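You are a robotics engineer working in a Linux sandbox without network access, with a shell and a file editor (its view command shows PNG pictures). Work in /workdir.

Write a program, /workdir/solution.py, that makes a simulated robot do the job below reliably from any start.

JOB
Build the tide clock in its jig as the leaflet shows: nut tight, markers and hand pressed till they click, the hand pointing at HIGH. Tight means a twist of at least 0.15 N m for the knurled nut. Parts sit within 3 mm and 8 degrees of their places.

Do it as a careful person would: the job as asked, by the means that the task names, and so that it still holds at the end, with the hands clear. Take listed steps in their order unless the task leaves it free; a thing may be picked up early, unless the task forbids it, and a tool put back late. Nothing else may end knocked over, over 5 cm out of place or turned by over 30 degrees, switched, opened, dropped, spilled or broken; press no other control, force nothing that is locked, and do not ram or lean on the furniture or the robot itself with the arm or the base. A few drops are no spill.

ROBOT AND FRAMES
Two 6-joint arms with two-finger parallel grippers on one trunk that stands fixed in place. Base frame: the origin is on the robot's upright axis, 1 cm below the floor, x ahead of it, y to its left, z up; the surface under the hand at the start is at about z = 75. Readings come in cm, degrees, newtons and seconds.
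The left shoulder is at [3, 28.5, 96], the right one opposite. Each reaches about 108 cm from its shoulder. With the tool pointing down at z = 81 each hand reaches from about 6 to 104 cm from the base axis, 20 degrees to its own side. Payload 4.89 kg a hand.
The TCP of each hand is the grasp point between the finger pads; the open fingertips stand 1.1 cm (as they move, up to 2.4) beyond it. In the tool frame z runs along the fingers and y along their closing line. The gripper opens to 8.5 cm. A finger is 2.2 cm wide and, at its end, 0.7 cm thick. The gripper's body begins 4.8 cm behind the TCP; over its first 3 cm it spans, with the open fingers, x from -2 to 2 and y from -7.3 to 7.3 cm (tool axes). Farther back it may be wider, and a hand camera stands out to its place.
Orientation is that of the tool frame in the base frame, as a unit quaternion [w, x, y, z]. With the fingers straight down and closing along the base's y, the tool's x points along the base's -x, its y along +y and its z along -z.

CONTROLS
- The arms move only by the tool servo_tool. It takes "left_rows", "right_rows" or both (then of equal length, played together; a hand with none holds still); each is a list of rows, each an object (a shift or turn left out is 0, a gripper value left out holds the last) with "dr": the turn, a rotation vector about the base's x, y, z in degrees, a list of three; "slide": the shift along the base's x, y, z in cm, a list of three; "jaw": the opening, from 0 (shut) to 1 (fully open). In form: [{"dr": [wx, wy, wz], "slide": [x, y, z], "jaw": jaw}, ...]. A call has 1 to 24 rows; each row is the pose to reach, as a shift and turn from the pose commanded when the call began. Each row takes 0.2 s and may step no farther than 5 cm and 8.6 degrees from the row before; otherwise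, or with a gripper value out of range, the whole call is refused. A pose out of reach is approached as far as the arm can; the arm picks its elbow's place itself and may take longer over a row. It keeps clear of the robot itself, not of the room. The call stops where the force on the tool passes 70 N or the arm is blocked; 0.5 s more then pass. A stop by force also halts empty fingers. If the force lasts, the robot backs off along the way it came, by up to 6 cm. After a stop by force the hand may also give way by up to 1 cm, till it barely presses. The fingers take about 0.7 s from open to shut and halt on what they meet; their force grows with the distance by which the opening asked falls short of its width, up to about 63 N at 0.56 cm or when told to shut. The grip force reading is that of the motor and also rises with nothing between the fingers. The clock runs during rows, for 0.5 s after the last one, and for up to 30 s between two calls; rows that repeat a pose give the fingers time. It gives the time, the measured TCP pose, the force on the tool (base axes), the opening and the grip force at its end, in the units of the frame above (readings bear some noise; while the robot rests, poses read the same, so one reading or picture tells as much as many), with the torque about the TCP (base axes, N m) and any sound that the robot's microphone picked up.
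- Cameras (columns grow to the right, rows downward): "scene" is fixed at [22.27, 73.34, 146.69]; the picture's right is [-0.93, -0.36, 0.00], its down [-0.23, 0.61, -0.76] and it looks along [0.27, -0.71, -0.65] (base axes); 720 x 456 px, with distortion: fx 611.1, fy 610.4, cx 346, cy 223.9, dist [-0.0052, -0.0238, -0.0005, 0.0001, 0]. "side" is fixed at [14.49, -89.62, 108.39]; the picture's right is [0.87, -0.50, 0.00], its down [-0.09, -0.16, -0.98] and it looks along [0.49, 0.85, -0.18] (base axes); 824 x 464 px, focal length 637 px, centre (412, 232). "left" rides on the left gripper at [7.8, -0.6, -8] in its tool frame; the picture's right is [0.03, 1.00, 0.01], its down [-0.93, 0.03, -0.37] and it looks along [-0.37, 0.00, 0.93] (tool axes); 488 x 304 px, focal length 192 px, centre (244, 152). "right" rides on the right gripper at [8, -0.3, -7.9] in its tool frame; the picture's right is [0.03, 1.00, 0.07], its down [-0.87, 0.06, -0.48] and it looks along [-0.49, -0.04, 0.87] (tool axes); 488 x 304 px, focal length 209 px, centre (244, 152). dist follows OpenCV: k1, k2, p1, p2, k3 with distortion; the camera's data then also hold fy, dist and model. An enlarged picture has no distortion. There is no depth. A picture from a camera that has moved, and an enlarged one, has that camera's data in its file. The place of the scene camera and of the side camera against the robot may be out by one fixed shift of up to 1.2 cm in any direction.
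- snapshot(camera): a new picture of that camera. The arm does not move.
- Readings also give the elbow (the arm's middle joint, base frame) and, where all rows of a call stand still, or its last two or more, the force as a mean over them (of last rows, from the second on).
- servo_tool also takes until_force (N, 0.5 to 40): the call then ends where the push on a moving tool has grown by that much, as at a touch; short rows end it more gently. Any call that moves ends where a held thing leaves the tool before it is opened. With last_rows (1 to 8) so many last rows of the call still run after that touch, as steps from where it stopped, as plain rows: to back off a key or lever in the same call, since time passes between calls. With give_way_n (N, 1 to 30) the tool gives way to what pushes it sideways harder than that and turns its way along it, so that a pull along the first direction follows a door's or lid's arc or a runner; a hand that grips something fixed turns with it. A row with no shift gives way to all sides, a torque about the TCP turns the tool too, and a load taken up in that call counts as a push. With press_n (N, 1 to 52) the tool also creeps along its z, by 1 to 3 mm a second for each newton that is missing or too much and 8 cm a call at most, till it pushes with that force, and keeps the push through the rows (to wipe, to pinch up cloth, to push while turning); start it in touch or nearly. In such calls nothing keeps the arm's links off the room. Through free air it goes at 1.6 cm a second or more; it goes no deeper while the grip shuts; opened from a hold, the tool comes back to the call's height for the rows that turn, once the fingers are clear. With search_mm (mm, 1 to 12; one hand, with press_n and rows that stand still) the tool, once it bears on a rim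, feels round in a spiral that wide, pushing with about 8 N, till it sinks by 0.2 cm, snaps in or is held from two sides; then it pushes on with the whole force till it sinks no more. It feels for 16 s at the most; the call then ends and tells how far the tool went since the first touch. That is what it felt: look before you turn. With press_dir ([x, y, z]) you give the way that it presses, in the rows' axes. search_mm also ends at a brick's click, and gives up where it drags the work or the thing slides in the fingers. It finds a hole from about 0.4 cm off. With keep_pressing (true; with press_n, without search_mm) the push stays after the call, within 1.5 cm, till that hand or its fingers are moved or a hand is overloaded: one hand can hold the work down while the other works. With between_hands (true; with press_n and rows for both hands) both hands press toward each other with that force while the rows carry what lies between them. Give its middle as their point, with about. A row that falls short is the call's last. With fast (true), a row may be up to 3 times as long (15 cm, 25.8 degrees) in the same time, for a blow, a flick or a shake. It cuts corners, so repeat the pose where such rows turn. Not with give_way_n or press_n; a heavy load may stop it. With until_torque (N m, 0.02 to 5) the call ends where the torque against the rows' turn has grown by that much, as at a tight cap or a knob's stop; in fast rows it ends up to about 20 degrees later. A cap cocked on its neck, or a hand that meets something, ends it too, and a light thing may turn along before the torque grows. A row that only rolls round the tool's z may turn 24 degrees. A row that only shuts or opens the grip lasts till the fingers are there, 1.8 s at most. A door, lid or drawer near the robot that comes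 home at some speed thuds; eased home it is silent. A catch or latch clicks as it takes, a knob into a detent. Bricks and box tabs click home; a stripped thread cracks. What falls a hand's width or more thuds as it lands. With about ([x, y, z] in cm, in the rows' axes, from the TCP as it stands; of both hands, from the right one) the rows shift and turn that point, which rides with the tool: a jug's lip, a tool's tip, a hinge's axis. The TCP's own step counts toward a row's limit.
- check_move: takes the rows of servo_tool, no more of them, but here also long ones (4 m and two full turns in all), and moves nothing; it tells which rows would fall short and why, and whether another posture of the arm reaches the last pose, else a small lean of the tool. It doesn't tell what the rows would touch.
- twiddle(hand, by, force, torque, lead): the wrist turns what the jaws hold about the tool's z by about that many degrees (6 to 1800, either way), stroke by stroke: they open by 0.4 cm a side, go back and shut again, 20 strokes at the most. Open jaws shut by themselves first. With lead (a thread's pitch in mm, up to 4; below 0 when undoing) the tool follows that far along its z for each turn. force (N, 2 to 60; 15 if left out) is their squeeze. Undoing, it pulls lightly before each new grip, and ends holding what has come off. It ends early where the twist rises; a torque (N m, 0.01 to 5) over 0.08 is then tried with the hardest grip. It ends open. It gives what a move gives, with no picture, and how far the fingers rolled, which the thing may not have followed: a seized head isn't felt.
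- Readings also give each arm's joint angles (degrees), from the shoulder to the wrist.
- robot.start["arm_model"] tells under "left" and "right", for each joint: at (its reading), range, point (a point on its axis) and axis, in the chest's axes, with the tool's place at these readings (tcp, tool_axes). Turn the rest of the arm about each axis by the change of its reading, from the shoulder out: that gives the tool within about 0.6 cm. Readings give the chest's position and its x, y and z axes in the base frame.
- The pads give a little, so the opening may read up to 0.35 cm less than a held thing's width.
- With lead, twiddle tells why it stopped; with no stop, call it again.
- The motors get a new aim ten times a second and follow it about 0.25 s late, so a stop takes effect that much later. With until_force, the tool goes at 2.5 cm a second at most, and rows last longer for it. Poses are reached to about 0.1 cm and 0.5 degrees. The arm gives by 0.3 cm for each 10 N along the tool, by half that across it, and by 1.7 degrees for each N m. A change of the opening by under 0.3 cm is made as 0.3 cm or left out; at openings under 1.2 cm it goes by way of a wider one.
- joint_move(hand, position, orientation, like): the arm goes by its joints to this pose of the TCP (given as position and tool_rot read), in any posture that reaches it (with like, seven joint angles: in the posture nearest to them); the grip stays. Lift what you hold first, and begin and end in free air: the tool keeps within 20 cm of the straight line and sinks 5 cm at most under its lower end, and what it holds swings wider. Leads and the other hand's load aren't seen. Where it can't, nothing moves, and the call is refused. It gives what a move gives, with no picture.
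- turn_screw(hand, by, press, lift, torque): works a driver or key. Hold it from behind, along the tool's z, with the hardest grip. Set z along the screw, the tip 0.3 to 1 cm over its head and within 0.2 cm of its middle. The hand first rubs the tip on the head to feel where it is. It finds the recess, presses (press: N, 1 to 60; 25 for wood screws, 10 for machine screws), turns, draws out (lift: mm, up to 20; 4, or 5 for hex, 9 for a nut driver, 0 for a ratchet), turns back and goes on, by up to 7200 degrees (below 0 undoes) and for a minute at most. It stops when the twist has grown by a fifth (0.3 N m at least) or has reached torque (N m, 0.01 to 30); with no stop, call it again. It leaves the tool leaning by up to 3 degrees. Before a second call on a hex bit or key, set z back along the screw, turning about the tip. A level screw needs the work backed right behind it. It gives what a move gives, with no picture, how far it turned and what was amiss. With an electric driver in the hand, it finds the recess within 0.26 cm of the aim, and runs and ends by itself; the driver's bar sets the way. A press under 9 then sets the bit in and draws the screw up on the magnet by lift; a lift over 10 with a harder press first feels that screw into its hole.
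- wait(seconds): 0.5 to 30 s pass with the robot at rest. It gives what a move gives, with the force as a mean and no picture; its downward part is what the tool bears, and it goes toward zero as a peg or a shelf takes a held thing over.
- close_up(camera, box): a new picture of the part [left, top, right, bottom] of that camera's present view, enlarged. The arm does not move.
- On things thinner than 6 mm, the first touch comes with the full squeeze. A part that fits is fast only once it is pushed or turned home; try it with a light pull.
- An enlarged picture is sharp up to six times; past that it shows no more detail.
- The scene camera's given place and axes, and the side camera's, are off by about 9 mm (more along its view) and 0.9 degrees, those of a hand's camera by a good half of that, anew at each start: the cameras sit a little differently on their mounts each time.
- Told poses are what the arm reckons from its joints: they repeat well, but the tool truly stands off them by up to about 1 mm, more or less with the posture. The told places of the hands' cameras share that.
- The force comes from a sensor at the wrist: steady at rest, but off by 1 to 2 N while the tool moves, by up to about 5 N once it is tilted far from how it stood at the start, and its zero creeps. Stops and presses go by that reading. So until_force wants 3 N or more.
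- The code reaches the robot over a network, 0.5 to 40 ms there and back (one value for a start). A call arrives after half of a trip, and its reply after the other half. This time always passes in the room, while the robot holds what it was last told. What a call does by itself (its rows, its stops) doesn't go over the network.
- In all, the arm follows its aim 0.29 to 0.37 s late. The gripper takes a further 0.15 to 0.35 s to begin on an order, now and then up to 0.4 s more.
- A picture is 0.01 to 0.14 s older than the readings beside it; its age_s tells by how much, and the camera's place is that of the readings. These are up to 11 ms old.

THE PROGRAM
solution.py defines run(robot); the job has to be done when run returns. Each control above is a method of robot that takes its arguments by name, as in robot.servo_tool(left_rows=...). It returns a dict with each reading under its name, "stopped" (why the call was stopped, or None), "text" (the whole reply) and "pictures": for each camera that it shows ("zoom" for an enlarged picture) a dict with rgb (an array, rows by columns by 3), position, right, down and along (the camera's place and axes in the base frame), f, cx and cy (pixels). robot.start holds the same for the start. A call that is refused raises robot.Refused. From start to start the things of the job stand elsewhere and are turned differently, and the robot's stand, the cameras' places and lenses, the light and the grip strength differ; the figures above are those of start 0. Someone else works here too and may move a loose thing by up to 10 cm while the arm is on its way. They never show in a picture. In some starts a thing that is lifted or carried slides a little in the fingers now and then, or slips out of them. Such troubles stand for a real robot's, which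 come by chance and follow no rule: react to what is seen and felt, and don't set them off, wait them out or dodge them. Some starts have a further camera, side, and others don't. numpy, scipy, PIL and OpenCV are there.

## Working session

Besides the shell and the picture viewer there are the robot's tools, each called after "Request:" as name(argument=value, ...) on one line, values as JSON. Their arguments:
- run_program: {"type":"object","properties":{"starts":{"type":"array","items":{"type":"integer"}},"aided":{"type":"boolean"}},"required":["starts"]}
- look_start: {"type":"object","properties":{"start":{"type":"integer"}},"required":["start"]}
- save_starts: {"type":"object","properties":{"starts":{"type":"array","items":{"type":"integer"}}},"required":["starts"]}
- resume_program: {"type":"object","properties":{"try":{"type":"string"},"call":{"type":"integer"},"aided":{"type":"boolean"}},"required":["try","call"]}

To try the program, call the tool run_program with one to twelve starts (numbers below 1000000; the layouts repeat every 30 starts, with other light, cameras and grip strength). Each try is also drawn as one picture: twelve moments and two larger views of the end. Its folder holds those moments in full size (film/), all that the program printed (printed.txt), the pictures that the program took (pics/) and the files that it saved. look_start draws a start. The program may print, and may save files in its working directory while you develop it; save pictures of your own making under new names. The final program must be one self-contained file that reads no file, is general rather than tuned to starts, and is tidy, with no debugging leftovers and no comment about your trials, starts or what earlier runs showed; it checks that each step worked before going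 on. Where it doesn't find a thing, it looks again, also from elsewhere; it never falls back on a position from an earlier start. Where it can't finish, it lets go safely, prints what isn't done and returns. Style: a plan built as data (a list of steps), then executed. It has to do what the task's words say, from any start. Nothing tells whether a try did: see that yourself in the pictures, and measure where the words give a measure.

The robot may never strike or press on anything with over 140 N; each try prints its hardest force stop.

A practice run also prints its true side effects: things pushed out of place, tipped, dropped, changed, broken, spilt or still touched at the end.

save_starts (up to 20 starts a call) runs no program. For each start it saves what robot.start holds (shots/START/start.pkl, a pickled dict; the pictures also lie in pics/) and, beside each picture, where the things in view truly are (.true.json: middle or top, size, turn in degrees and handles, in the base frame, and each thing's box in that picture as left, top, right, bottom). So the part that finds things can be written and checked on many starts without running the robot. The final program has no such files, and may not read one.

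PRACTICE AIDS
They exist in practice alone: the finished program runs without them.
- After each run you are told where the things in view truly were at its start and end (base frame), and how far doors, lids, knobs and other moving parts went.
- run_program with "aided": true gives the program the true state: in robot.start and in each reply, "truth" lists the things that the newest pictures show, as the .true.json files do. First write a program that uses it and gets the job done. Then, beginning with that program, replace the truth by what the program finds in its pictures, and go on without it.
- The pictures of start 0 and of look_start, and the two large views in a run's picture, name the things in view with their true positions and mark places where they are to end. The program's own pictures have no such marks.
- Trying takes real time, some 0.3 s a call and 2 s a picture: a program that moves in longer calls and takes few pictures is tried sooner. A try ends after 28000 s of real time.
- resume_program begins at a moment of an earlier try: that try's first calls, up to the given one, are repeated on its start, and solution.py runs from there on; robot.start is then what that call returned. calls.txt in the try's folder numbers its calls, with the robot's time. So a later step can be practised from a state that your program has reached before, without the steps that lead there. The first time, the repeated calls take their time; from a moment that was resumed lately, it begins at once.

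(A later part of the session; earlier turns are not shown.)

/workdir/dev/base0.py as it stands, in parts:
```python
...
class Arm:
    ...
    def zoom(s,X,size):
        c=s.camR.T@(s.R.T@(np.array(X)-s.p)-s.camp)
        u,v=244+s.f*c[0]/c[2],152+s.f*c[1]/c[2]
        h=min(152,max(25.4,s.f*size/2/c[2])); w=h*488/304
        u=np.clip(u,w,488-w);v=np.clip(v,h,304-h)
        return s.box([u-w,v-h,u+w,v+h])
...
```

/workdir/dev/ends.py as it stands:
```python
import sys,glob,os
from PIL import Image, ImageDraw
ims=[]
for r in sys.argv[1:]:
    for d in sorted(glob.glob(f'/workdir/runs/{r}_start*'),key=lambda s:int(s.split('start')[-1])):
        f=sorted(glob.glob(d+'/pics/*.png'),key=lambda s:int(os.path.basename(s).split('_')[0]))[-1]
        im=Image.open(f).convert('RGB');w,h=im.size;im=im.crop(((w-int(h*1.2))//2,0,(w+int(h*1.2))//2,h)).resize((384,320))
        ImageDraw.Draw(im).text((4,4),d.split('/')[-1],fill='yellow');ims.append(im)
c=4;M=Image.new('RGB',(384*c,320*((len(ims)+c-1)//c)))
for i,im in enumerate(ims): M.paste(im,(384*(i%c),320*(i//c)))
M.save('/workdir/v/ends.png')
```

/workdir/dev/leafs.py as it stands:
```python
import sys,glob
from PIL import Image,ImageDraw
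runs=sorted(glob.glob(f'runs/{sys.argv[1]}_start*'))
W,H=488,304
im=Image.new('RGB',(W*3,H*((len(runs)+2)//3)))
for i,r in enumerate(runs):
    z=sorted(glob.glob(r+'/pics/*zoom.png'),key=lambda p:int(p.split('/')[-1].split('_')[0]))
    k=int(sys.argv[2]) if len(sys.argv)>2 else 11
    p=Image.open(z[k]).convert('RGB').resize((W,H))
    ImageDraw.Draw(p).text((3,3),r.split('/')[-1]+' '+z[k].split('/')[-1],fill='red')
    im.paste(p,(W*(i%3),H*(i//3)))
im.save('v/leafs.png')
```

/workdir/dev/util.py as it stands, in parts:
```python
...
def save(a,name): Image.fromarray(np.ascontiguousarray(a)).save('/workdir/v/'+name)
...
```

View /workdir/v/ends_s.png

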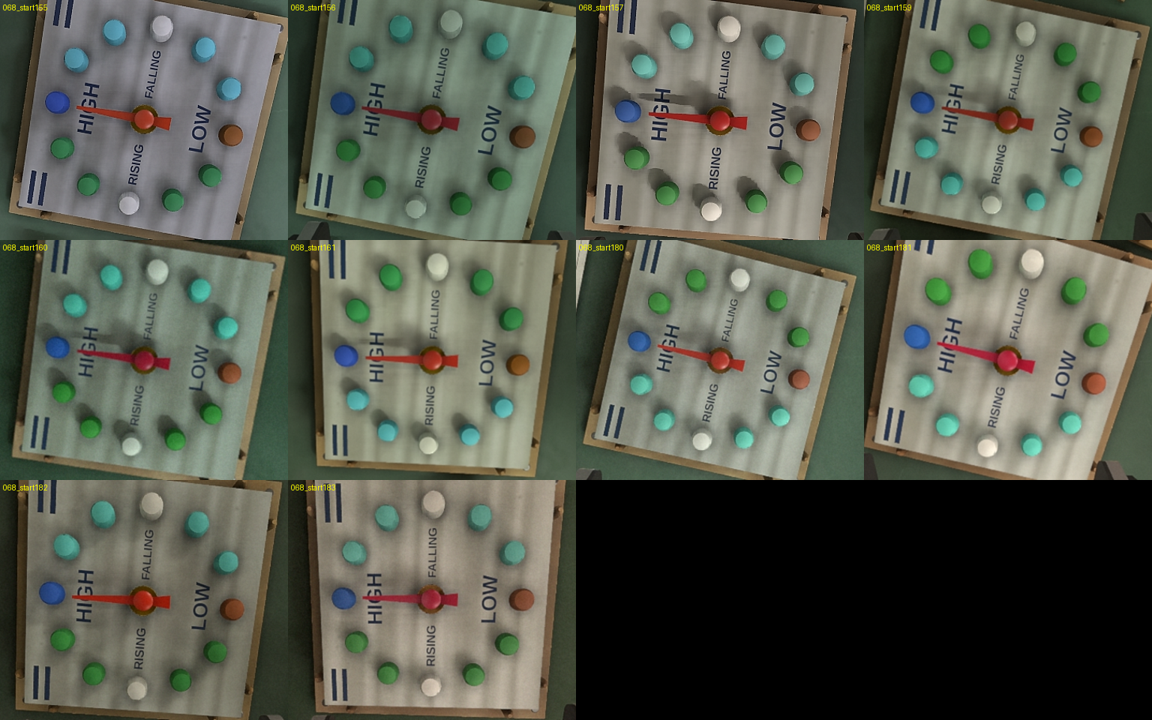

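View /workdir/v/leafs_s.png

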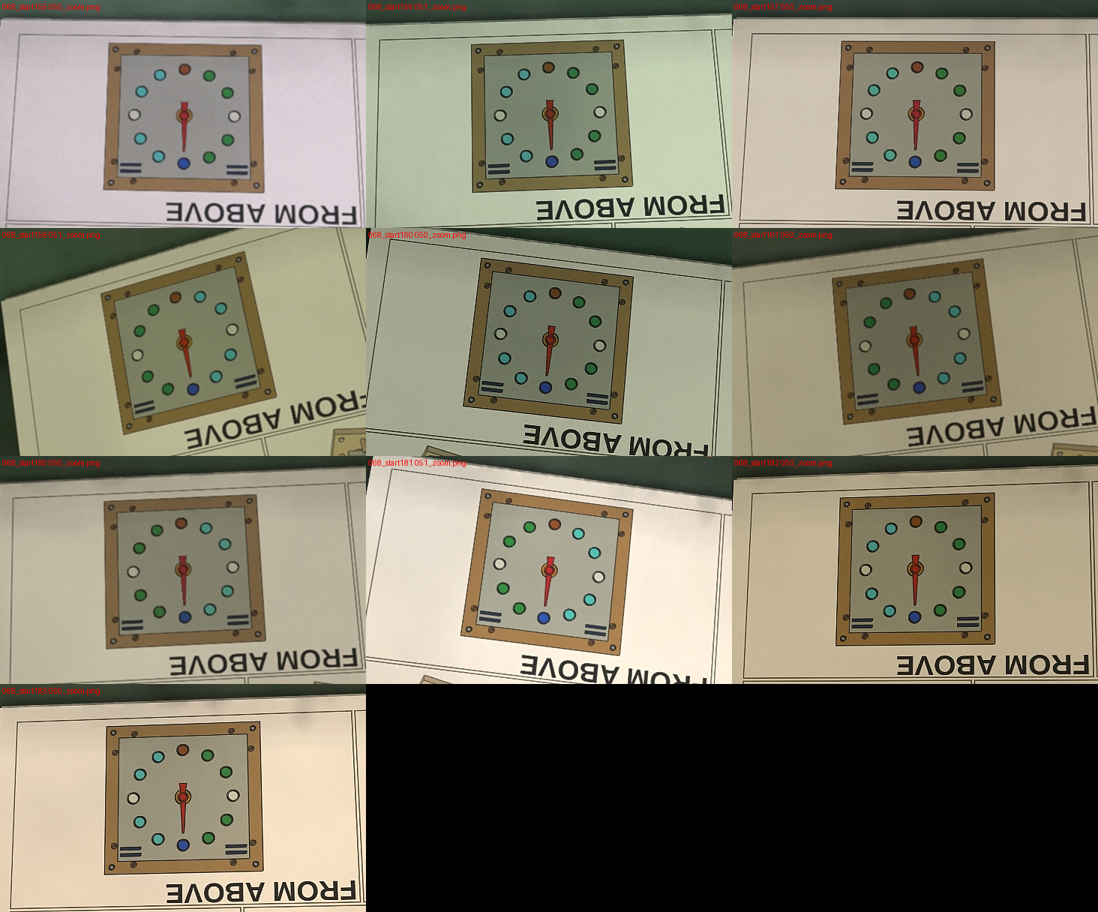

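Request:
run_program(starts=[162,163,164,620,174,175,176,357,178,179])

```text
start 162: the program ran to its end; ended at 1160 s after 683 calls; force stops 0; side effects: none; picture: runs/069_start162/film.png
truly, at the start (base frame, cm): clock movement middle [31.6, 5.8, 76.5], turned -92.0 degrees; tide dial middle [44.2, 36.6, 79.1], turned -8.0 degrees; dial washer middle [47.3, -12.6, 75.6], turned 180.0 degrees; sea glass marker middle [55.2, -21.9, 75.9], turned -155.0 degrees; sea glass marker middle [47.5, -7.3, 75.0], turned 148.0 degrees; sea glass marker middle [70.8, -28.8, 75.0], turned 43.0 degrees; sea glass marker middle [56.5, -13.8, 75.9], turned -131.0 degrees; sea glass marker middle [54.5, -26.0, 75.9], turned 93.0 degrees; sea glass marker middle [65.2, -9.9, 75.0], turned 104.0 degrees; sea glass marker middle [50.3, -25.3, 75.9], turned -166.0 degrees; sea glass marker middle [75.1, -19.6, 75.0], turned 152.0 degrees; sea glass marker middle [51.6, -17.2, 75.9], turned -6.0 degrees; sea glass marker middle [65.4, -17.7, 75.0], turned -149.0 degrees; sea glass marker middle [51.0, -21.2, 75.9], turned -10.0 degrees; sea glass marker middle [55.9, -17.8, 75.9], turned -180.0 degrees; knurled nut middle [40.3, -18.9, 74.7], turned -81.0 degrees
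truly, at the end (base frame, cm): clock movement middle [51.3, 5.4, 77.6], turned -85.0 degrees; tide dial middle [50.2, 5.3, 77.4], turned -84.0 degrees; dial washer middle [50.2, 5.3, 78.1], turned -160.0 degrees; sea glass marker middle [56.6, 5.9, 78.1], turned -164.0 degrees; sea glass marker middle [47.6, -0.6, 78.1], turned 139.0 degrees; sea glass marker middle [54.0, 0.1, 78.1], turned -128.0 degrees; sea glass marker middle [50.9, -1.1, 78.1], turned -153.0 degrees; sea glass marker middle [56.1, 2.6, 78.1], turned 160.0 degrees; sea glass marker middle [45.0, 1.5, 78.1], turned -174.0 degrees; sea glass marker middle [43.8, 4.6, 78.1], turned -159.0 degrees; sea glass marker middle [55.4, 9.1, 78.1], turned 67.0 degrees; sea glass marker middle [46.4, 10.5, 78.1], turned 16.0 degrees; sea glass marker middle [49.6, 11.7, 78.1], turned -100.0 degrees; sea glass marker middle [44.3, 7.9, 78.1], turned 11.0 degrees; sea glass marker middle [52.9, 11.2, 78.1], turned 171.0 degrees; knurled nut middle [50.2, 5.3, 78.6], turned 42.0 degrees
press the aqua marker in at 4 o'clock: the fingers met something beside the aqua marker
The tide clock is built.

start 163: the program ran to its end; ended at 1175 s after 725 calls; force stops 0; side effects: none; picture: runs/069_start163/film.png
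truly, at the start (base frame, cm): clock movement middle [31.7, -4.4, 76.3], turned -84.0 degrees; tide dial middle [36.1, 32.7, 78.9], turned -74.0 degrees; dial washer middle [42.1, -10.2, 75.4], turned -165.0 degrees; sea glass marker middle [55.5, -19.8, 75.6], turned -178.0 degrees; sea glass marker middle [44.0, -5.8, 74.7], turned -169.0 degrees; sea glass marker middle [55.0, -24.1, 75.6], turned -65.0 degrees; sea glass marker middle [56.6, -33.4, 74.7], turned -8.0 degrees; sea glass marker middle [51.0, -19.3, 75.6], turned -39.0 degrees; sea glass marker middle [66.2, -11.5, 74.7], turned -83.0 degrees; sea glass marker middle [47.0, -14.6, 75.6], turned -12.0 degrees; sea glass marker middle [51.5, -15.0, 75.6], turned -4.0 degrees; sea glass marker middle [51.9, -10.8, 75.6], turned 19.0 degrees; sea glass marker middle [63.4, -17.2, 74.7], turned -145.0 degrees; sea glass marker middle [46.5, -18.8, 75.6], turned -62.0 degrees; sea glass marker middle [53.2, -29.2, 74.7], turned 77.0 degrees; knurled nut middle [34.6, -13.0, 74.4], turned 104.0 degrees
truly, at the end (base frame, cm): clock movement middle [48.9, 8.2, 77.5], turned -85.0 degrees; tide dial middle [47.8, 8.2, 77.2], turned -85.0 degrees; dial washer middle [47.8, 8.0, 77.9], turned -146.0 degrees; sea glass marker middle [54.5, 8.8, 78.0], turned -173.0 degrees; sea glass marker middle [42.2, 4.3, 78.0], turned -54.0 degrees; sea glass marker middle [51.6, 2.6, 78.0], turned -31.0 degrees; sea glass marker middle [47.2, 14.9, 78.0], turned 50.0 degrees; sea glass marker middle [53.9, 5.3, 78.0], turned -5.0 degrees; sea glass marker middle [44.9, 2.0, 78.0], turned -114.0 degrees; sea glass marker middle [41.0, 7.6, 78.0], turned -7.0 degrees; sea glass marker middle [43.9, 13.7, 78.0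], turned -14.0 degrees; sea glass marker middle [50.6, 14.3, 78.0], turned 23.0 degrees; sea glass marker middle [48.4, 1.4, 78.0], turned 71.0 degrees; sea glass marker middle [41.6, 11.0, 78.0], turned -12.0 degrees; sea glass marker middle [53.3, 12.0, 78.0], turned -107.0 degrees; knurled nut middle [47.8, 8.1, 78.5], turned -25.0 degrees
The tide clock is built.

start 164: the program ran to its end; ended at 1120 s after 671 calls; force stops 0; side effects: none; picture: runs/069_start164/film.png
truly, at the start (base frame, cm): clock movement middle [41.5, 14.8, 76.3], turned 163.0 degrees; tide dial middle [55.8, 28.3, 78.8], turned 68.0 degrees; dial washer middle [45.5, -9.0, 75.3], turned 7.0 degrees; sea glass marker middle [56.5, -15.6, 75.6], turned -171.0 degrees; sea glass marker middle [60.3, -10.6, 75.6], turned -2.0 degrees; sea glass marker middle [71.3, -14.9, 74.7], turned -8.0 degrees; sea glass marker middle [38.8, -12.4, 74.7], turned 97.0 degrees; sea glass marker middle [75.8, -20.6, 74.7], turned -11.0 degrees; sea glass marker middle [55.2, -7.0, 75.6], turned 175.0 degrees; sea glass marker middle [55.8, -11.3, 75.6], turned -171.0 degrees; sea glass marker middle [51.3, -12.0, 75.6], turned -130.0 degrees; sea glass marker middle [69.5, -6.6, 74.7], turned -121.0 degrees; sea glass marker middle [52.0, -16.3, 75.6], turned 45.0 degrees; sea glass marker middle [55.6, -2.2, 74.7], turned 9.0 degrees; sea glass marker middle [63.6, -26.8, 74.7], turned -130.0 degrees; knurled nut middle [46.8, -10.7, 74.7], turned 26.0 degrees
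truly, at the end (base frame, cm): clock movement middle [57.5, 9.5, 77.5], turned -94.0 degrees; tide dial middle [56.3, 9.6, 77.2], turned -94.0 degrees; dial washer middle [56.3, 9.6, 77.9], turned 75.0 degrees; sea glass marker middle [63.1, 9.1, 78.0], turned 170.0 degrees; sea glass marker middle [59.3, 3.5, 78.0], turned 9.0 degrees; sea glass marker middle [52.6, 3.9, 78.0], turned -153.0 degrees; sea glass marker middle [56.8, 16.3, 78.0], turned 56.0 degrees; sea glass marker middle [50.2, 6.6, 78.0], turned 103.0 degrees; sea glass marker middle [62.0, 5.8, 78.0], turned -143.0 degrees; sea glass marker middle [49.6, 10.0, 78.0], turned -175.0 degrees; sea glass marker middle [50.7, 13.3, 78.0], turned -89.0 degrees; sea glass marker middle [53.3, 15.7, 78.0], turned -94.0 degrees; sea glass marker middle [55.9, 2.8, 78.0], turned 12.0 degrees; sea glass marker middle [60.1, 15.2, 78.0], turned -33.0 degrees; sea glass marker middle [62.4, 12.6, 78.0], turned 131.0 degrees; knurled nut middle [56.4, 9.6, 78.4], turned 65.0 degrees
The tide clock is built.

start 620: the program ran to its end; ended at 1095 s after 698 calls; force stops 0; side effects: none; picture: runs/069_start620/film.png
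truly, at the start (base frame, cm): clock movement middle [40.8, 26.2, 75.9], turned 60.0 degrees; tide dial middle [59.8, 24.0, 78.1], turned -95.0 degrees; dial washer middle [47.9, -17.1, 74.9], turned -35.0 degrees; sea glass marker middle [58.5, -19.4, 75.2], turned -116.0 degrees; sea glass marker middle [52.5, -22.7, 75.2], turned -163.0 degrees; sea glass marker middle [50.0, -39.8, 74.2], turned 162.0 degrees; sea glass marker middle [60.1, -42.0, 74.2], turned -109.0 degrees; sea glass marker middle [57.3, -23.9, 75.2], turned -161.0 degrees; sea glass marker middle [57.0, -15.2, 74.6], turned -90.0 degrees; sea glass marker middle [56.2, -28.5, 75.2], turned -134.0 degrees; sea glass marker middle [61.0, -29.7, 75.2], turned -124.0 degrees; sea glass marker middle [63.0, -14.7, 74.2], turned -61.0 degrees; sea glass marker middle [51.4, -27.3, 75.2], turned 76.0 degrees; sea glass marker middle [54.1, -13.9, 74.2], turned 110.0 degrees; sea glass marker middle [71.0, -28.2, 74.2], turned -63.0 degrees; knurled nut middle [37.9, -23.3, 73.8], turned 110.0 degrees
truly, at the end (base frame, cm): clock movement middle [57.5, -0.9, 77.2], turned -95.0 degrees; tide dial middle [56.2, -0.8, 77.0], turned -95.0 degrees; dial washer middle [56.2, -0.8, 77.7], turned -27.0 degrees; sea glass marker middle [63.7, -1.4, 77.8], turned -120.0 degrees; sea glass marker middle [62.4, -5.0, 77.8], turned -122.0 degrees; sea glass marker middle [49.5, -4.0, 77.8], turned -150.0 degrees; sea glass marker middle [56.8, 6.6, 77.8], turned -169.0 degrees; sea glass marker middle [59.4, -7.5, 77.8], turned -135.0 degrees; sea glass marker middle [52.0, -6.9, 77.8], turned -65.0 degrees; sea glass marker middle [48.8, -0.2, 77.8], turned -138.0 degrees; sea glass marker middle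 [50.1, 3.4, 77.8], turned -83.0 degrees; sea glass marker middle [63.0, 2.4, 77.8], turned 56.0 degrees; sea glass marker middle [55.7, -8.2, 77.8], turned 72.0 degrees; sea glass marker middle [53.1, 5.9, 77.8], turned 56.0 degrees; sea glass marker middle [60.5, 5.3, 77.8], turned -79.0 degrees; knurled nut middle [56.2, -0.8, 78.3], turned -4.0 degrees
The tide clock is built.

start 174: the program ran to its end; ended at 1142 s after 730 calls; force stops 0; side effects: none; picture: runs/069_start174/film.png
truly, at the start (base frame, cm): clock movement middle [33.0, 23.1, 77.0], turned -179.0 degrees; tide dial middle [50.5, 29.1, 79.4], turned -176.0 degrees; dial washer middle [47.5, -7.7, 76.1], turned -163.0 degrees; sea glass marker middle [58.3, -19.2, 76.4], turned 103.0 degrees; sea glass marker middle [50.3, -2.1, 75.4], turned 126.0 degrees; sea glass marker middle [78.1, -16.5, 75.5], turned -10.0 degrees; sea glass marker middle [52.9, -24.1, 75.5], turned -61.0 degrees; sea glass marker middle [53.5, -15.4, 76.4], turned 102.0 degrees; sea glass marker middle [53.1, -11.1, 76.4], turned 40.0 degrees; sea glass marker middle [57.9, -15.0, 76.4], turned 30.0 degrees; sea glass marker middle [67.7, -13.4, 75.5], turned 160.0 degrees; sea glass marker middle [65.7, -0.3, 75.5], turned 69.0 degrees; sea glass marker middle [66.7, -4.2, 75.5], turned 180.0 degrees; sea glass marker middle [61.6, -6.1, 76.4], turned -110.0 degrees; sea glass marker middle [57.5, -10.7, 76.4], turned 147.0 degrees; knurled nut middle [47.5, -10.1, 75.5], turned -168.0 degrees
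truly, at the end (base frame, cm): clock movement middle [52.7, 10.3, 78.2], turned -84.0 degrees; tide dial middle [51.5, 10.1, 77.9], turned -85.0 degrees; dial washer middle [51.5, 10.1, 78.6], turned 171.0 degrees; sea glass marker middle [58.2, 10.8, 78.7], turned 93.0 degrees; sea glass marker middle [46.1, 6.3, 78.7], turned -54.0 degrees; sea glass marker middle [48.7, 4.1, 78.7], turned -76.0 degrees; sea glass marker middle [52.1, 3.5, 78.7], turned -122.0 degrees; sea glass marker middle [55.4, 4.7, 78.7], turned 122.0 degrees; sea glass marker middle [57.6, 7.4, 78.7], turned 44.0 degrees; sea glass marker middle [44.9, 9.5, 78.7], turned 21.0 degrees; sea glass marker middle [54.3, 16.2, 78.7], turned -40.0 degrees; sea glass marker middle [57.0, 14.0, 78.7], turned -54.0 degrees; sea glass marker middle [50.9, 16.8, 78.7], turned -100.0 degrees; sea glass marker middle [47.6, 15.6, 78.7], turned -90.0 degrees; sea glass marker middle [45.4, 12.9, 78.7], turned -163.0 degrees; knurled nut middle [51.5, 10.1, 79.1], turned 78.0 degrees
press the white marker in at 3 o'clock: the white marker is no longer where it was
The tide clock is built.

start 175: the program ran to its end; ended at 1158 s after 724 calls; force stops 0; side effects: none; picture: runs/069_start175/film.png
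truly, at the start (base frame, cm): clock movement middle [25.5, 16.9, 76.2], turned -16.0 degrees; tide dial middle [45.8, 31.1, 78.6], turned 11.0 degrees; dial washer middle [30.5, -3.7, 75.3], turned -167.0 degrees; sea glass marker middle [35.7, -3.4, 75.5], turned -118.0 degrees; sea glass marker middle [35.5, -7.7, 75.5], turned -177.0 degrees; sea glass marker middle [47.2, -27.2, 74.6], turned 18.0 degrees; sea glass marker middle [35.3, -11.9, 75.5], turned 9.0 degrees; sea glass marker middle [35.2, -16.1, 75.5], turned -95.0 degrees; sea glass marker middle [58.0, 5.9, 74.6], turned 147.0 degrees; sea glass marker middle [39.6, -16.3, 75.5], turned -66.0 degrees; sea glass marker middle [53.5, -10.9, 74.6], turned -112.0 degrees; sea glass marker middle [52.0, -0.7, 74.6], turned 168.0 degrees; sea glass marker middle [56.3, -0.8, 74.6], turned -156.0 degrees; sea glass marker middle [39.9, -7.8, 75.5], turned 139.0 degrees; sea glass marker middle [39.8, -12.1, 75.5], turned 151.0 degrees; knurled nut middle [30.5, -7.3, 74.6], turned 20.0 degrees
truly, at the end (base frame, cm): clock movement middle [46.0, 13.6, 77.3], turned -91.0 degrees; tide dial middle [44.8, 13.7, 77.1], turned -90.0 degrees; dial washer middle [44.9, 13.6, 77.8], turned -170.0 degrees; sea glass marker middle [51.4, 13.7, 77.8], turned -118.0 degrees; sea glass marker middle [48.1, 7.9, 77.8], turned -177.0 degrees; sea glass marker middle [41.5, 7.9, 77.8], turned 145.0 degrees; sea glass marker middle [44.8, 7.0, 77.8], turned 9.0 degrees; sea glass marker middle [50.6, 10.4, 77.8], turned -50.0 degrees; sea glass marker middle [39.1, 10.4, 77.8], turned -3.0 degrees; sea glass marker middle [38.2, 13.7, 77.8], turned -65.0 degrees; sea glass marker middle [48.1, 19.4, 77.8],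 turned -60.0 degrees; sea glass marker middle [50.6, 17.0, 77.8], turned -120.0 degrees; sea glass marker middle [44.8, 20.3, 77.8], turned -91.0 degrees; sea glass marker middle [41.5, 19.4, 77.8], turned 136.0 degrees; sea glass marker middle [39.1, 17.0, 77.8], turned 166.0 degrees; knurled nut middle [44.8, 13.7, 78.3], turned -47.0 degrees
set the movement into the jig: the movement is no longer where it was
set the movement into the jig: the movement slipped out of the fingers
The tide clock is built.

start 176: the program ran to its end; ended at 1161 s after 729 calls; force stops 0; side effects: none; picture: runs/069_start176/film.png
truly, at the start (base frame, cm): clock movement middle [54.2, 31.8, 76.2], turned 36.0 degrees; tide dial middle [70.4, 23.9, 78.6], turned -153.0 degrees; dial washer middle [59.6, -12.8, 75.3], turned 7.0 degrees; sea glass marker middle [64.3, -21.6, 75.6], turned 93.0 degrees; sea glass marker middle [52.0, -3.4, 74.6], turned -43.0 degrees; sea glass marker middle [69.7, -35.0, 74.6], turned -10.0 degrees; sea glass marker middle [66.0, -31.5, 74.6], turned -63.0 degrees; sea glass marker middle [69.3, -17.6, 75.6], turned -84.0 degrees; sea glass marker middle [79.7, -11.2, 74.6], turned 46.0 degrees; sea glass marker middle [68.5, -26.4, 75.6], turned 25.0 degrees; sea glass marker middle [77.2, -26.3, 74.6], turned -165.0 degrees; sea glass marker middle [66.9, -8.4, 74.6], turned 168.0 degrees; sea glass marker middle [82.2, -22.7, 74.6], turned -105.0 degrees; sea glass marker middle [64.7, -17.2, 75.6], turned -114.0 degrees; sea glass marker middle [68.9, -22.0, 75.6], turned 98.0 degrees; knurled nut middle [53.4, -14.4, 74.2], turned 0.0 degrees
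truly, at the end (base frame, cm): clock movement middle [68.8, 3.8, 77.4], turned -95.0 degrees; tide dial middle [67.6, 3.9, 77.2], turned -94.0 degrees; dial washer middle [67.6, 4.0, 77.9], turned 17.0 degrees; sea glass marker middle [74.5, 3.4, 78.0], turned 89.0 degrees; sea glass marker middle [61.4, 0.9, 78.0], turned 11.0 degrees; sea glass marker middle [63.7, -1.8, 78.0], turned 100.0 degrees; sea glass marker middle [68.1, 10.8, 78.0], turned 101.0 degrees; sea glass marker middle [73.3, 0.0, 78.0], turned -57.0 degrees; sea glass marker middle [70.6, -2.3, 78.0], turned 176.0 degrees; sea glass marker middle [60.7, 4.4, 78.0], turned 7.0 degrees; sea glass marker middle [73.8, 6.9, 78.0], turned 116.0 degrees; sea glass marker middle [71.5, 9.6, 78.0], turned -79.0 degrees; sea glass marker middle [67.1, -3.0, 78.0], turned -168.0 degrees; sea glass marker middle [61.9, 7.8, 78.0], turned -74.0 degrees; sea glass marker middle [64.6, 10.1, 78.0], turned 124.0 degrees; knurled nut middle [67.6, 3.9, 78.4], turned 36.0 degrees
The tide clock is built.

start 357: the program ran to its end; ended at 1080 s after 678 calls; force stops 0; side effects: none; picture: runs/069_start357/film.png
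truly, at the start (base frame, cm): clock movement middle [69.9, 29.2, 76.2], turned -24.0 degrees; tide dial middle [84.7, 36.0, 78.7], turned -170.0 degrees; dial washer middle [75.9, -13.3, 75.3], turned 160.0 degrees; sea glass marker middle [79.3, -27.1, 75.5], turned 51.0 degrees; sea glass marker middle [66.4, -6.2, 74.6], turned -144.0 degrees; sea glass marker middle [88.6, -28.5, 75.5], turned -16.0 degrees; sea glass marker middle [85.3, -18.9, 75.5], turned 132.0 degrees; sea glass marker middle [89.2, -24.1, 75.5], turned -115.0 degrees; sea glass marker middle [88.3, -5.6, 74.6], turned 13.0 degrees; sea glass marker middle [83.9, -27.8, 75.5], turned 101.0 degrees; sea glass marker middle [89.9, -19.6, 75.5], turned 139.0 degrees; sea glass marker middle [77.9, -5.4, 74.6], turned -155.0 degrees; sea glass marker middle [84.6, -23.4, 75.5], turned 24.0 degrees; sea glass marker middle [74.8, -19.0, 75.0], turned 57.0 degrees; sea glass marker middle [80.6, -18.2, 75.5], turned -141.0 degrees; knurled nut middle [61.4, -2.6, 74.2], turned 129.0 degrees
truly, at the end (base frame, cm): clock movement middle [81.2, 6.8, 77.5], turned -92.0 degrees; tide dial middle [80.0, 6.8, 77.2], turned -92.0 degrees; dial washer middle [79.9, 6.8, 77.9], turned 174.0 degrees; sea glass marker middle [87.0, 6.6, 78.0], turned 79.0 degrees; sea glass marker middle [76.2, 0.9, 78.0], turned -156.0 degrees; sea glass marker middle [85.9, 3.1, 78.0], turned 103.0 degrees; sea glass marker middle [80.2, 13.8, 78.0], turned 160.0 degrees; sea glass marker middle [83.3, 0.6, 78.0], turned -117.0 degrees; sea glass marker middle [73.8, 3.5, 78.0], turned 118.0 degrees; sea glass marker middle [72.9, 7.1, 78.0], turned 129.0 degrees; sea glass marker middle [76.7, 13.0, 78.0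], turned 167.0 degrees; sea glass marker middle [83.7, 12.8, 78.0], turned -58.0 degrees; sea glass marker middle [79.7, -0.2, 78.0], turned -8.0 degrees; sea glass marker middle [86.2, 10.1, 78.0], turned -145.0 degrees; sea glass marker middle [74.0, 10.6, 78.0], turned -114.0 degrees; knurled nut middle [79.9, 6.8, 78.5], turned 38.0 degrees
The tide clock is built.

start 178: the program ran to its end; ended at 1307 s after 804 calls; force stops 0; side effects: none; picture: runs/069_start178/film.png
truly, at the start (base frame, cm): clock movement middle [36.0, 35.9, 75.6], turned -100.0 degrees; tide dial middle [51.2, 28.7, 77.9], turned 90.0 degrees; dial washer middle [38.2, -3.8, 74.6], turned 171.0 degrees; sea glass marker middle [49.0, -11.2, 74.9], turned -163.0 degrees; sea glass marker middle [44.3, -11.6, 74.9], turned 138.0 degrees; sea glass marker middle [58.5, -25.7, 74.0], turned -3.0 degrees; sea glass marker middle [42.3, -27.5, 74.0], turned 49.0 degrees; sea glass marker middle [63.0, -13.1, 74.0], turned -35.0 degrees; sea glass marker middle [48.2, -2.4, 74.9], turned -87.0 degrees; sea glass marker middle [44.0, -7.2, 74.9], turned 21.0 degrees; sea glass marker middle [48.6, -6.8, 74.9], turned 129.0 degrees; sea glass marker middle [58.1, -0.5, 74.0], turned 38.0 degrees; sea glass marker middle [58.3, -9.5, 74.0], turned 68.0 degrees; sea glass marker middle [58.0, 4.6, 74.2], turned -3.0 degrees; sea glass marker middle [70.4, -18.2, 74.0], turned 107.0 degrees; knurled nut middle [32.1, 2.4, 73.6], turned 92.0 degrees
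truly, at the end (base frame, cm): clock movement middle [47.6, 11.6, 76.8], turned -91.0 degrees; tide dial middle [46.4, 11.6, 76.5], turned -91.0 degrees; dial washer middle [46.4, 11.6, 77.2], turned 176.0 degrees; sea glass marker middle [53.4, 11.5, 77.3], turned -164.0 degrees; sea glass marker middle [52.4, 8.1, 77.3], turned 167.0 degrees; sea glass marker middle [42.9, 5.6, 77.3], turned 119.0 degrees; sea glass marker middle [46.5, 18.5, 77.3], turned 64.0 degrees; sea glass marker middle [40.4, 8.2, 77.3], turned -45.0 degrees; sea glass marker middle [49.8, 5.6, 77.3], turned -103.0 degrees; sea glass marker middle [39.5, 11.7, 77.3], turned 20.0 degrees; sea glass marker middle [40.4, 15.1, 77.3], turned 158.0 degrees; sea glass marker middle [52.5, 15.0, 77.3], turned -7.0 degrees; sea glass marker middle [46.3, 4.7, 77.3], turned -66.0 degrees; sea glass marker middle [43.0, 17.7, 77.3], turned -151.0 degrees; sea glass marker middle [49.9, 17.6, 77.3], turned -103.0 degrees; knurled nut middle [46.4, 11.6, 77.8], turned -71.0 degrees
press the aqua marker in at 8 o'clock: the aqua marker is no longer where it was
press the aqua marker in at 8 o'clock: the aqua marker is no longer where it was
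press the aqua marker in at 8 o'clock: the fingers met something beside the aqua marker
The tide clock is built.

start 179: the program ran to its end; ended at 1077 s after 694 calls; force stops 0; side effects: none; picture: runs/069_start179/film.png
truly, at the start (base frame, cm): clock movement middle [47.2, 22.5, 75.7], turned 65.0 degrees; tide dial middle [62.8, 26.1, 78.1], turned -121.0 degrees; dial washer middle [54.5, -12.4, 74.7], turned -161.0 degrees; sea glass marker middle [60.4, -15.2, 75.0], turned -59.0 degrees; sea glass marker middle [59.2, -3.2, 74.1], turned 114.0 degrees; sea glass marker middle [82.6, -21.2, 74.1], turned -179.0 degrees; sea glass marker middle [64.8, -14.4, 75.0], turned -93.0 degrees; sea glass marker middle [62.0, -23.7, 75.0], turned -42.0 degrees; sea glass marker middle [76.8, -7.3, 74.1], turned 131.0 degrees; sea glass marker middle [70.0, -17.8, 75.0], turned -137.0 degrees; sea glass marker middle [65.6, -18.7, 75.0], turned -3.0 degrees; sea glass marker middle [64.7, -4.9, 74.1], turned 5.0 degrees; sea glass marker middle [77.8, -17.0, 74.1], turned 20.0 degrees; sea glass marker middle [61.2, -19.5, 75.0], turned 119.0 degrees; sea glass marker middle [63.7, -31.6, 74.1], turned 73.0 degrees; knurled nut middle [42.1, -6.1, 73.7], turned 26.0 degrees
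truly, at the end (base frame, cm): clock movement middle [64.1, 8.8, 76.8], turned -88.0 degrees; tide dial middle [62.9, 8.8, 76.6], turned -88.0 degrees; dial washer middle [62.9, 8.8, 77.3], turned -147.0 degrees; sea glass marker middle [69.6, 9.0, 77.4], turned -87.0 degrees; sea glass marker middle [57.1, 5.2, 77.4], turned -28.0 degrees; sea glass marker middle [59.7, 2.8, 77.4], turned 115.0 degrees; sea glass marker middle [63.1, 2.0, 77.4], turned -120.0 degrees; sea glass marker middle [68.9, 5.6, 77.4], turned 50.0 degrees; sea glass marker middle [66.5, 3.1, 77.4], turned 170.0 degrees; sea glass marker middle [56.1, 8.6, 77.4], turned -120.0 degrees; sea glass marker middle [59.3, 14.5, 77.4], turned 15.0 degrees; sea glass marker middle [68.6, 12.4, 77.4], turned -73.0 degrees; sea glass marker middle [62.6, 15.6, 77.4], turned 122.0 degrees; sea glass marker middle [56.9, 12.0, 77.4], turned 166.0 degrees; sea glass marker middle [66.1, 14.8, 77.4], turned -103.0 degrees; knurled nut middle [62.9, 8.8, 77.8], turned -62.0 degrees
The tide clock is built.
```

```bash
cd /workdir && cmp solution.py dev/solution_067.py && echo same && python dev/ends.py 069 && python dev/leafs.py 069 && ls -la v/ends.png v/leafs.png
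```

```text
same
-rw-r--r-- 1 agent agent 1571620 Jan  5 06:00 v/ends.png
-rw-r--r-- 1 agent agent 1982518 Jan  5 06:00 v/leafs.png
```

View /workdir/v/ends.png

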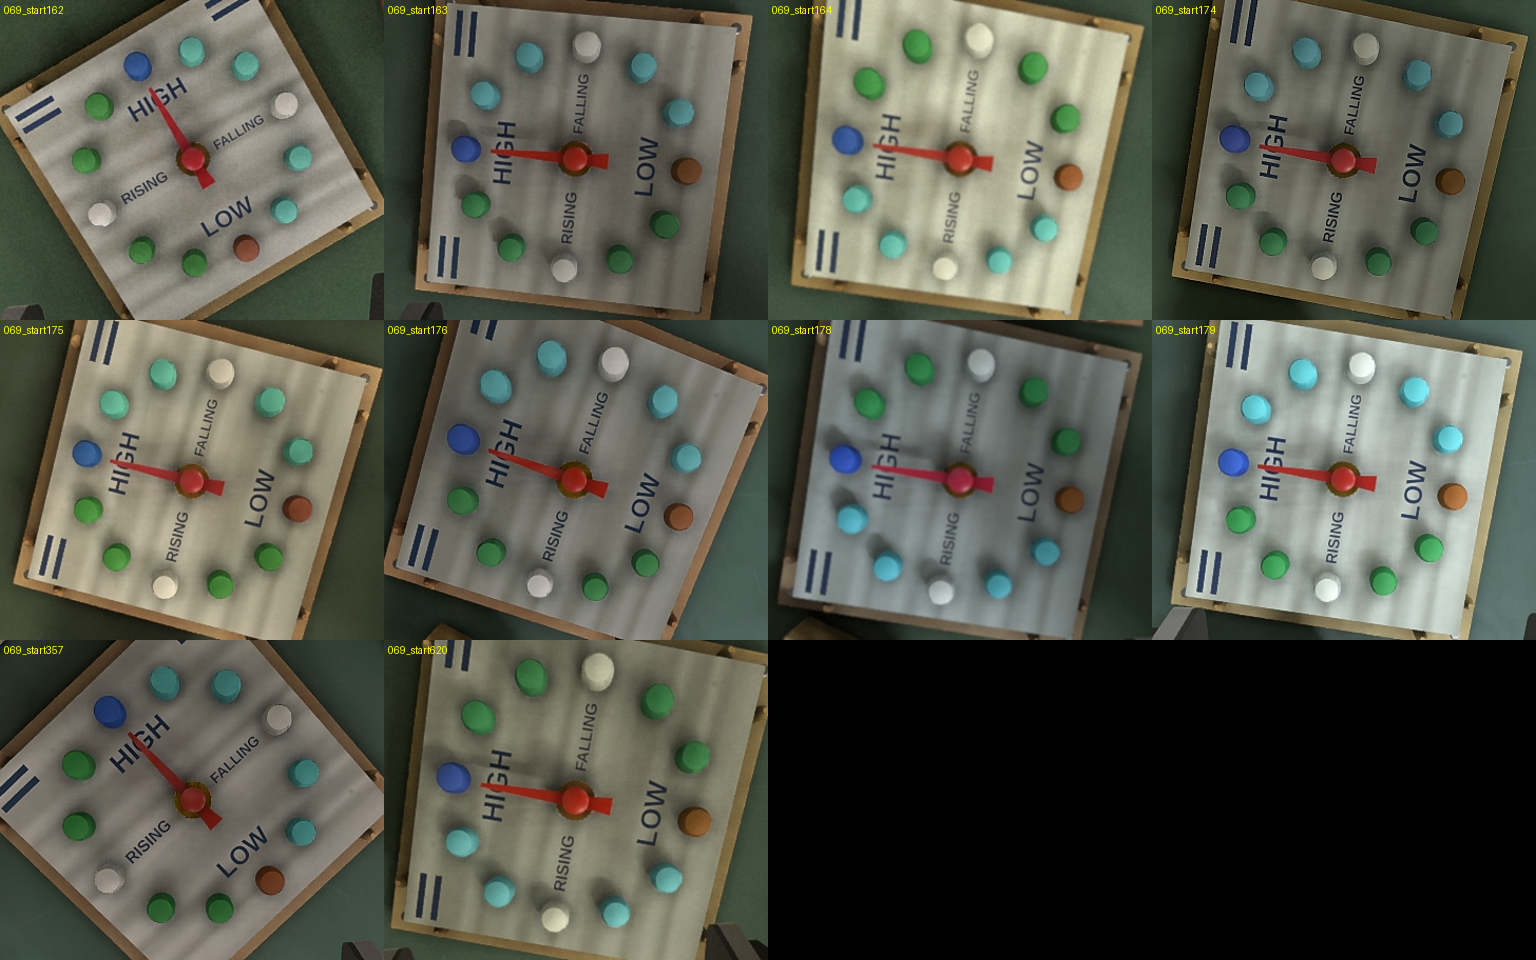

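View /workdir/v/leafs.png

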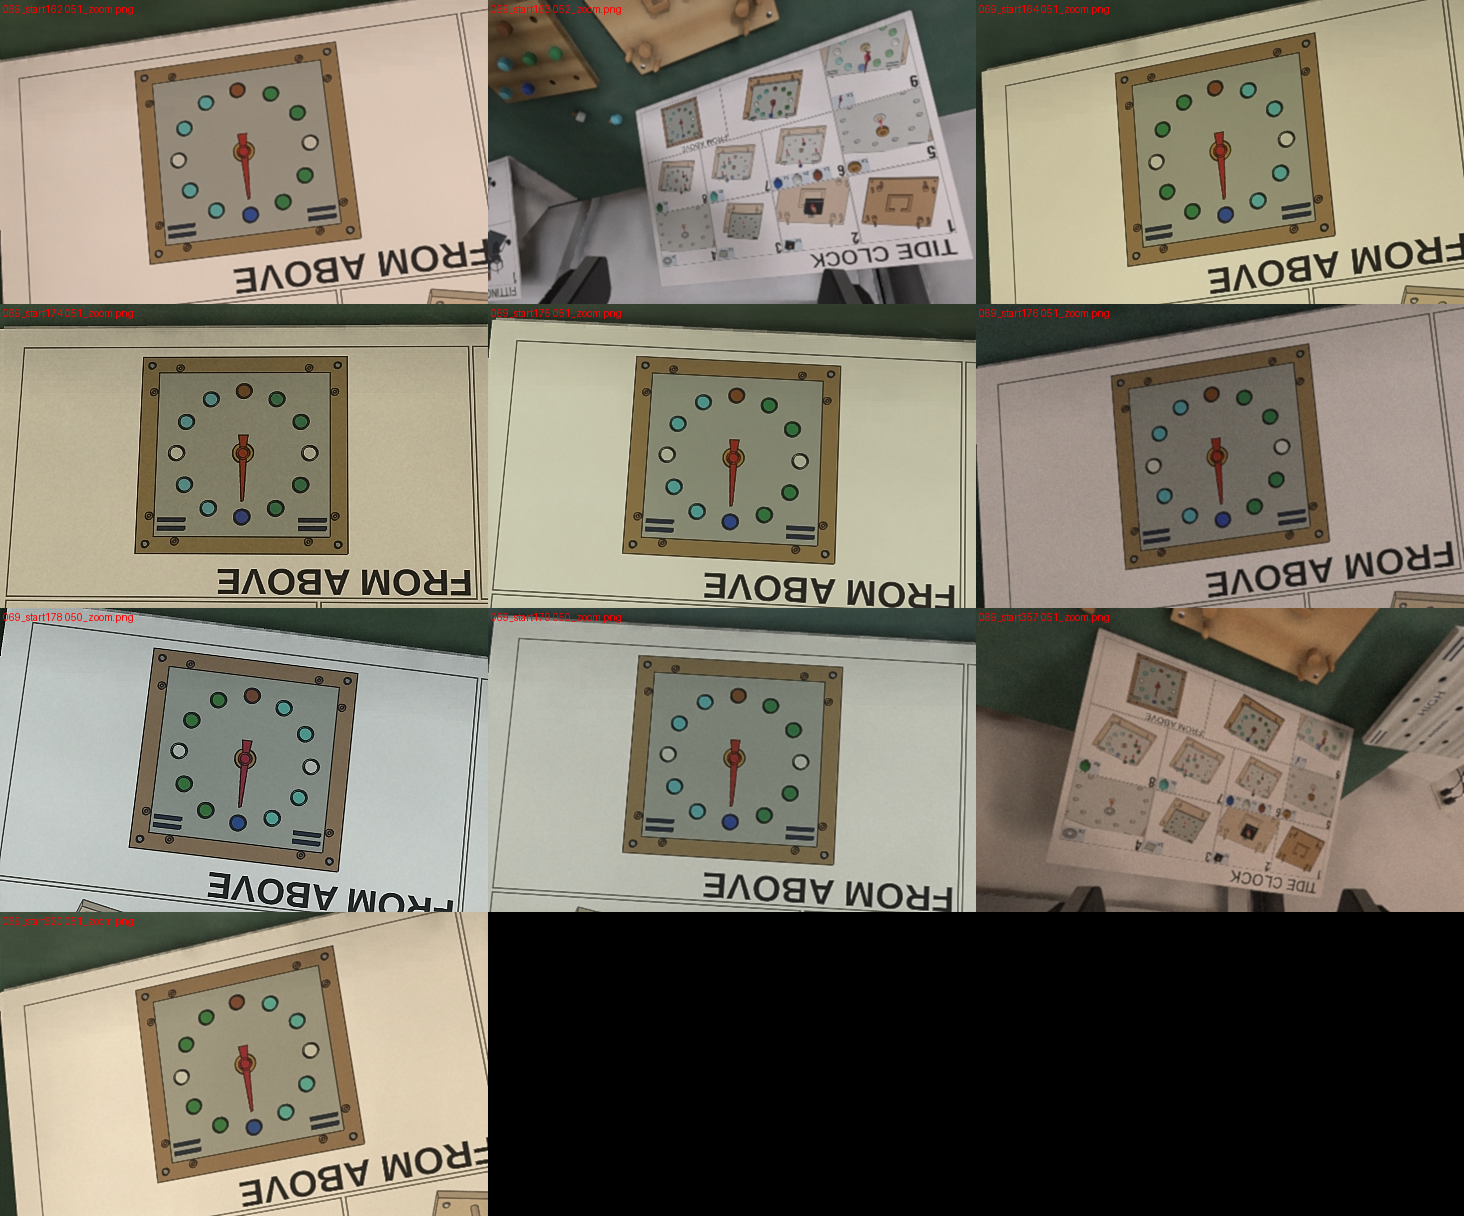

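```bash
cd /workdir && cat dev/leafs.py; for s in 163 357; do d=$(find . -maxdepth 3 -type d -name "069_start$s" | head -1); echo $d; ls $d/pics | sed -n 48,62p; done
```

```text
import sys,glob
from PIL import Image,ImageDraw
runs=sorted(glob.glob(f'runs/{sys.argv[1]}_start*'))
W,H=488,304
im=Image.new('RGB',(W*3,H*((len(runs)+2)//3)))
for i,r in enumerate(runs):
    z=sorted(glob.glob(r+'/pics/*zoom.png'),key=lambda p:int(p.split('/')[-1].split('_')[0]))
    k=int(sys.argv[2]) if len(sys.argv)>2 else 11
    p=Image.open(z[k]).convert('RGB').resize((W,H))
    ImageDraw.Draw(p).text((3,3),r.split('/')[-1]+' '+z[k].split('/')[-1],fill='red')
    im.paste(p,(W*(i%3),H*(i//3)))
im.save('v/leafs.png')
./runs/069_start163
072_zoom.png
076_zoom.json
076_zoom.png
079_zoom.json
079_zoom.png
083_zoom.json
083_zoom.png
087_zoom.json
087_zoom.png
095_zoom.json
095_zoom.png
108_zoom.json
108_zoom.png
112_zoom.json
112_zoom.png
./runs/069_start357
073_zoom.png
081_zoom.json
081_zoom.png
094_zoom.json
094_zoom.png
098_zoom.json
098_zoom.png
101_zoom.json
101_zoom.png
105_zoom.json
105_zoom.png
115_zoom.json
115_zoom.png
119_zoom.json
119_zoom.png
```

```bash
cd /workdir && python - <<'E'
import glob
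from PIL import Image,ImageDraw
W,H=488,304
im=Image.new('RGB',(W*2,H*2))
for j,s in enumerate((163,357)):
    z=sorted(glob.glob(f'runs/069_start{s}/pics/*zoom.png'),key=lambda p:int(p.split('/')[-1].split('_')[0]))
    for i,k in enumerate((12,13)):
        p=Image.open(z[k]).convert('RGB').resize((W,H))
        ImageDraw.Draw(p).text((3,3),f'{s} '+z[k].split('/')[-1],fill='red')
        im.paste(p,(W*i,H*j))
im.save('v/leafs2.png')
E
for r in runs/069_start*; do echo "$r: $(tail -1 $r/printed.txt)"; done; python -m py_compile solution.py && wc -l solution.py && grep -nE "open\(|truth|pickle|imwrite|\.save\(" solution.py
```

```text
runs/069_start162: The tide clock is built.
runs/069_start163: The tide clock is built.
runs/069_start164: The tide clock is built.
runs/069_start174: The tide clock is built.
runs/069_start175: The tide clock is built.
runs/069_start176: The tide clock is built.
runs/069_start178: The tide clock is built.
runs/069_start179: The tide clock is built.
runs/069_start357: The tide clock is built.
runs/069_start620: The tide clock is built.
2576 solution.py
```

View /workdir/v/leafs2.png

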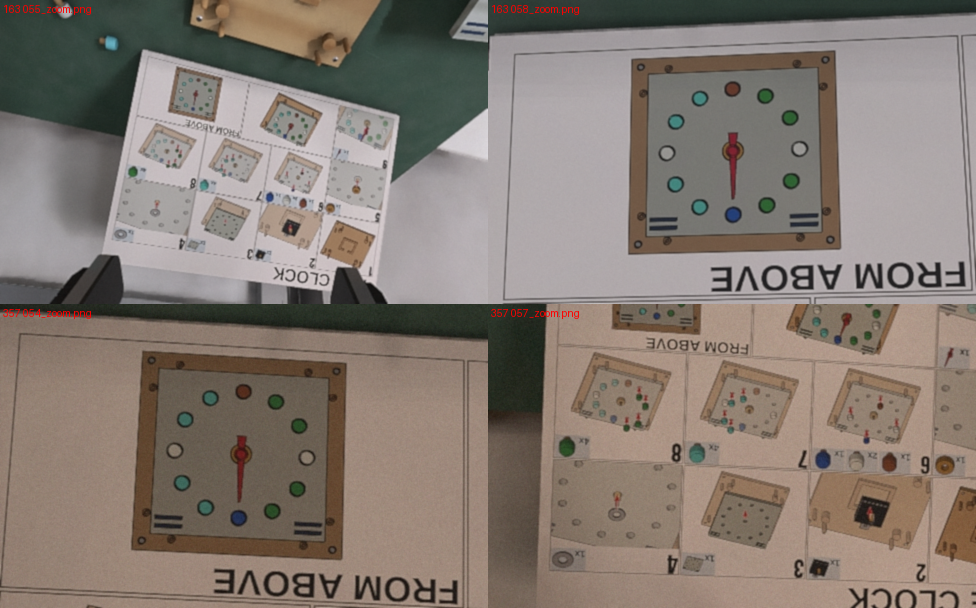

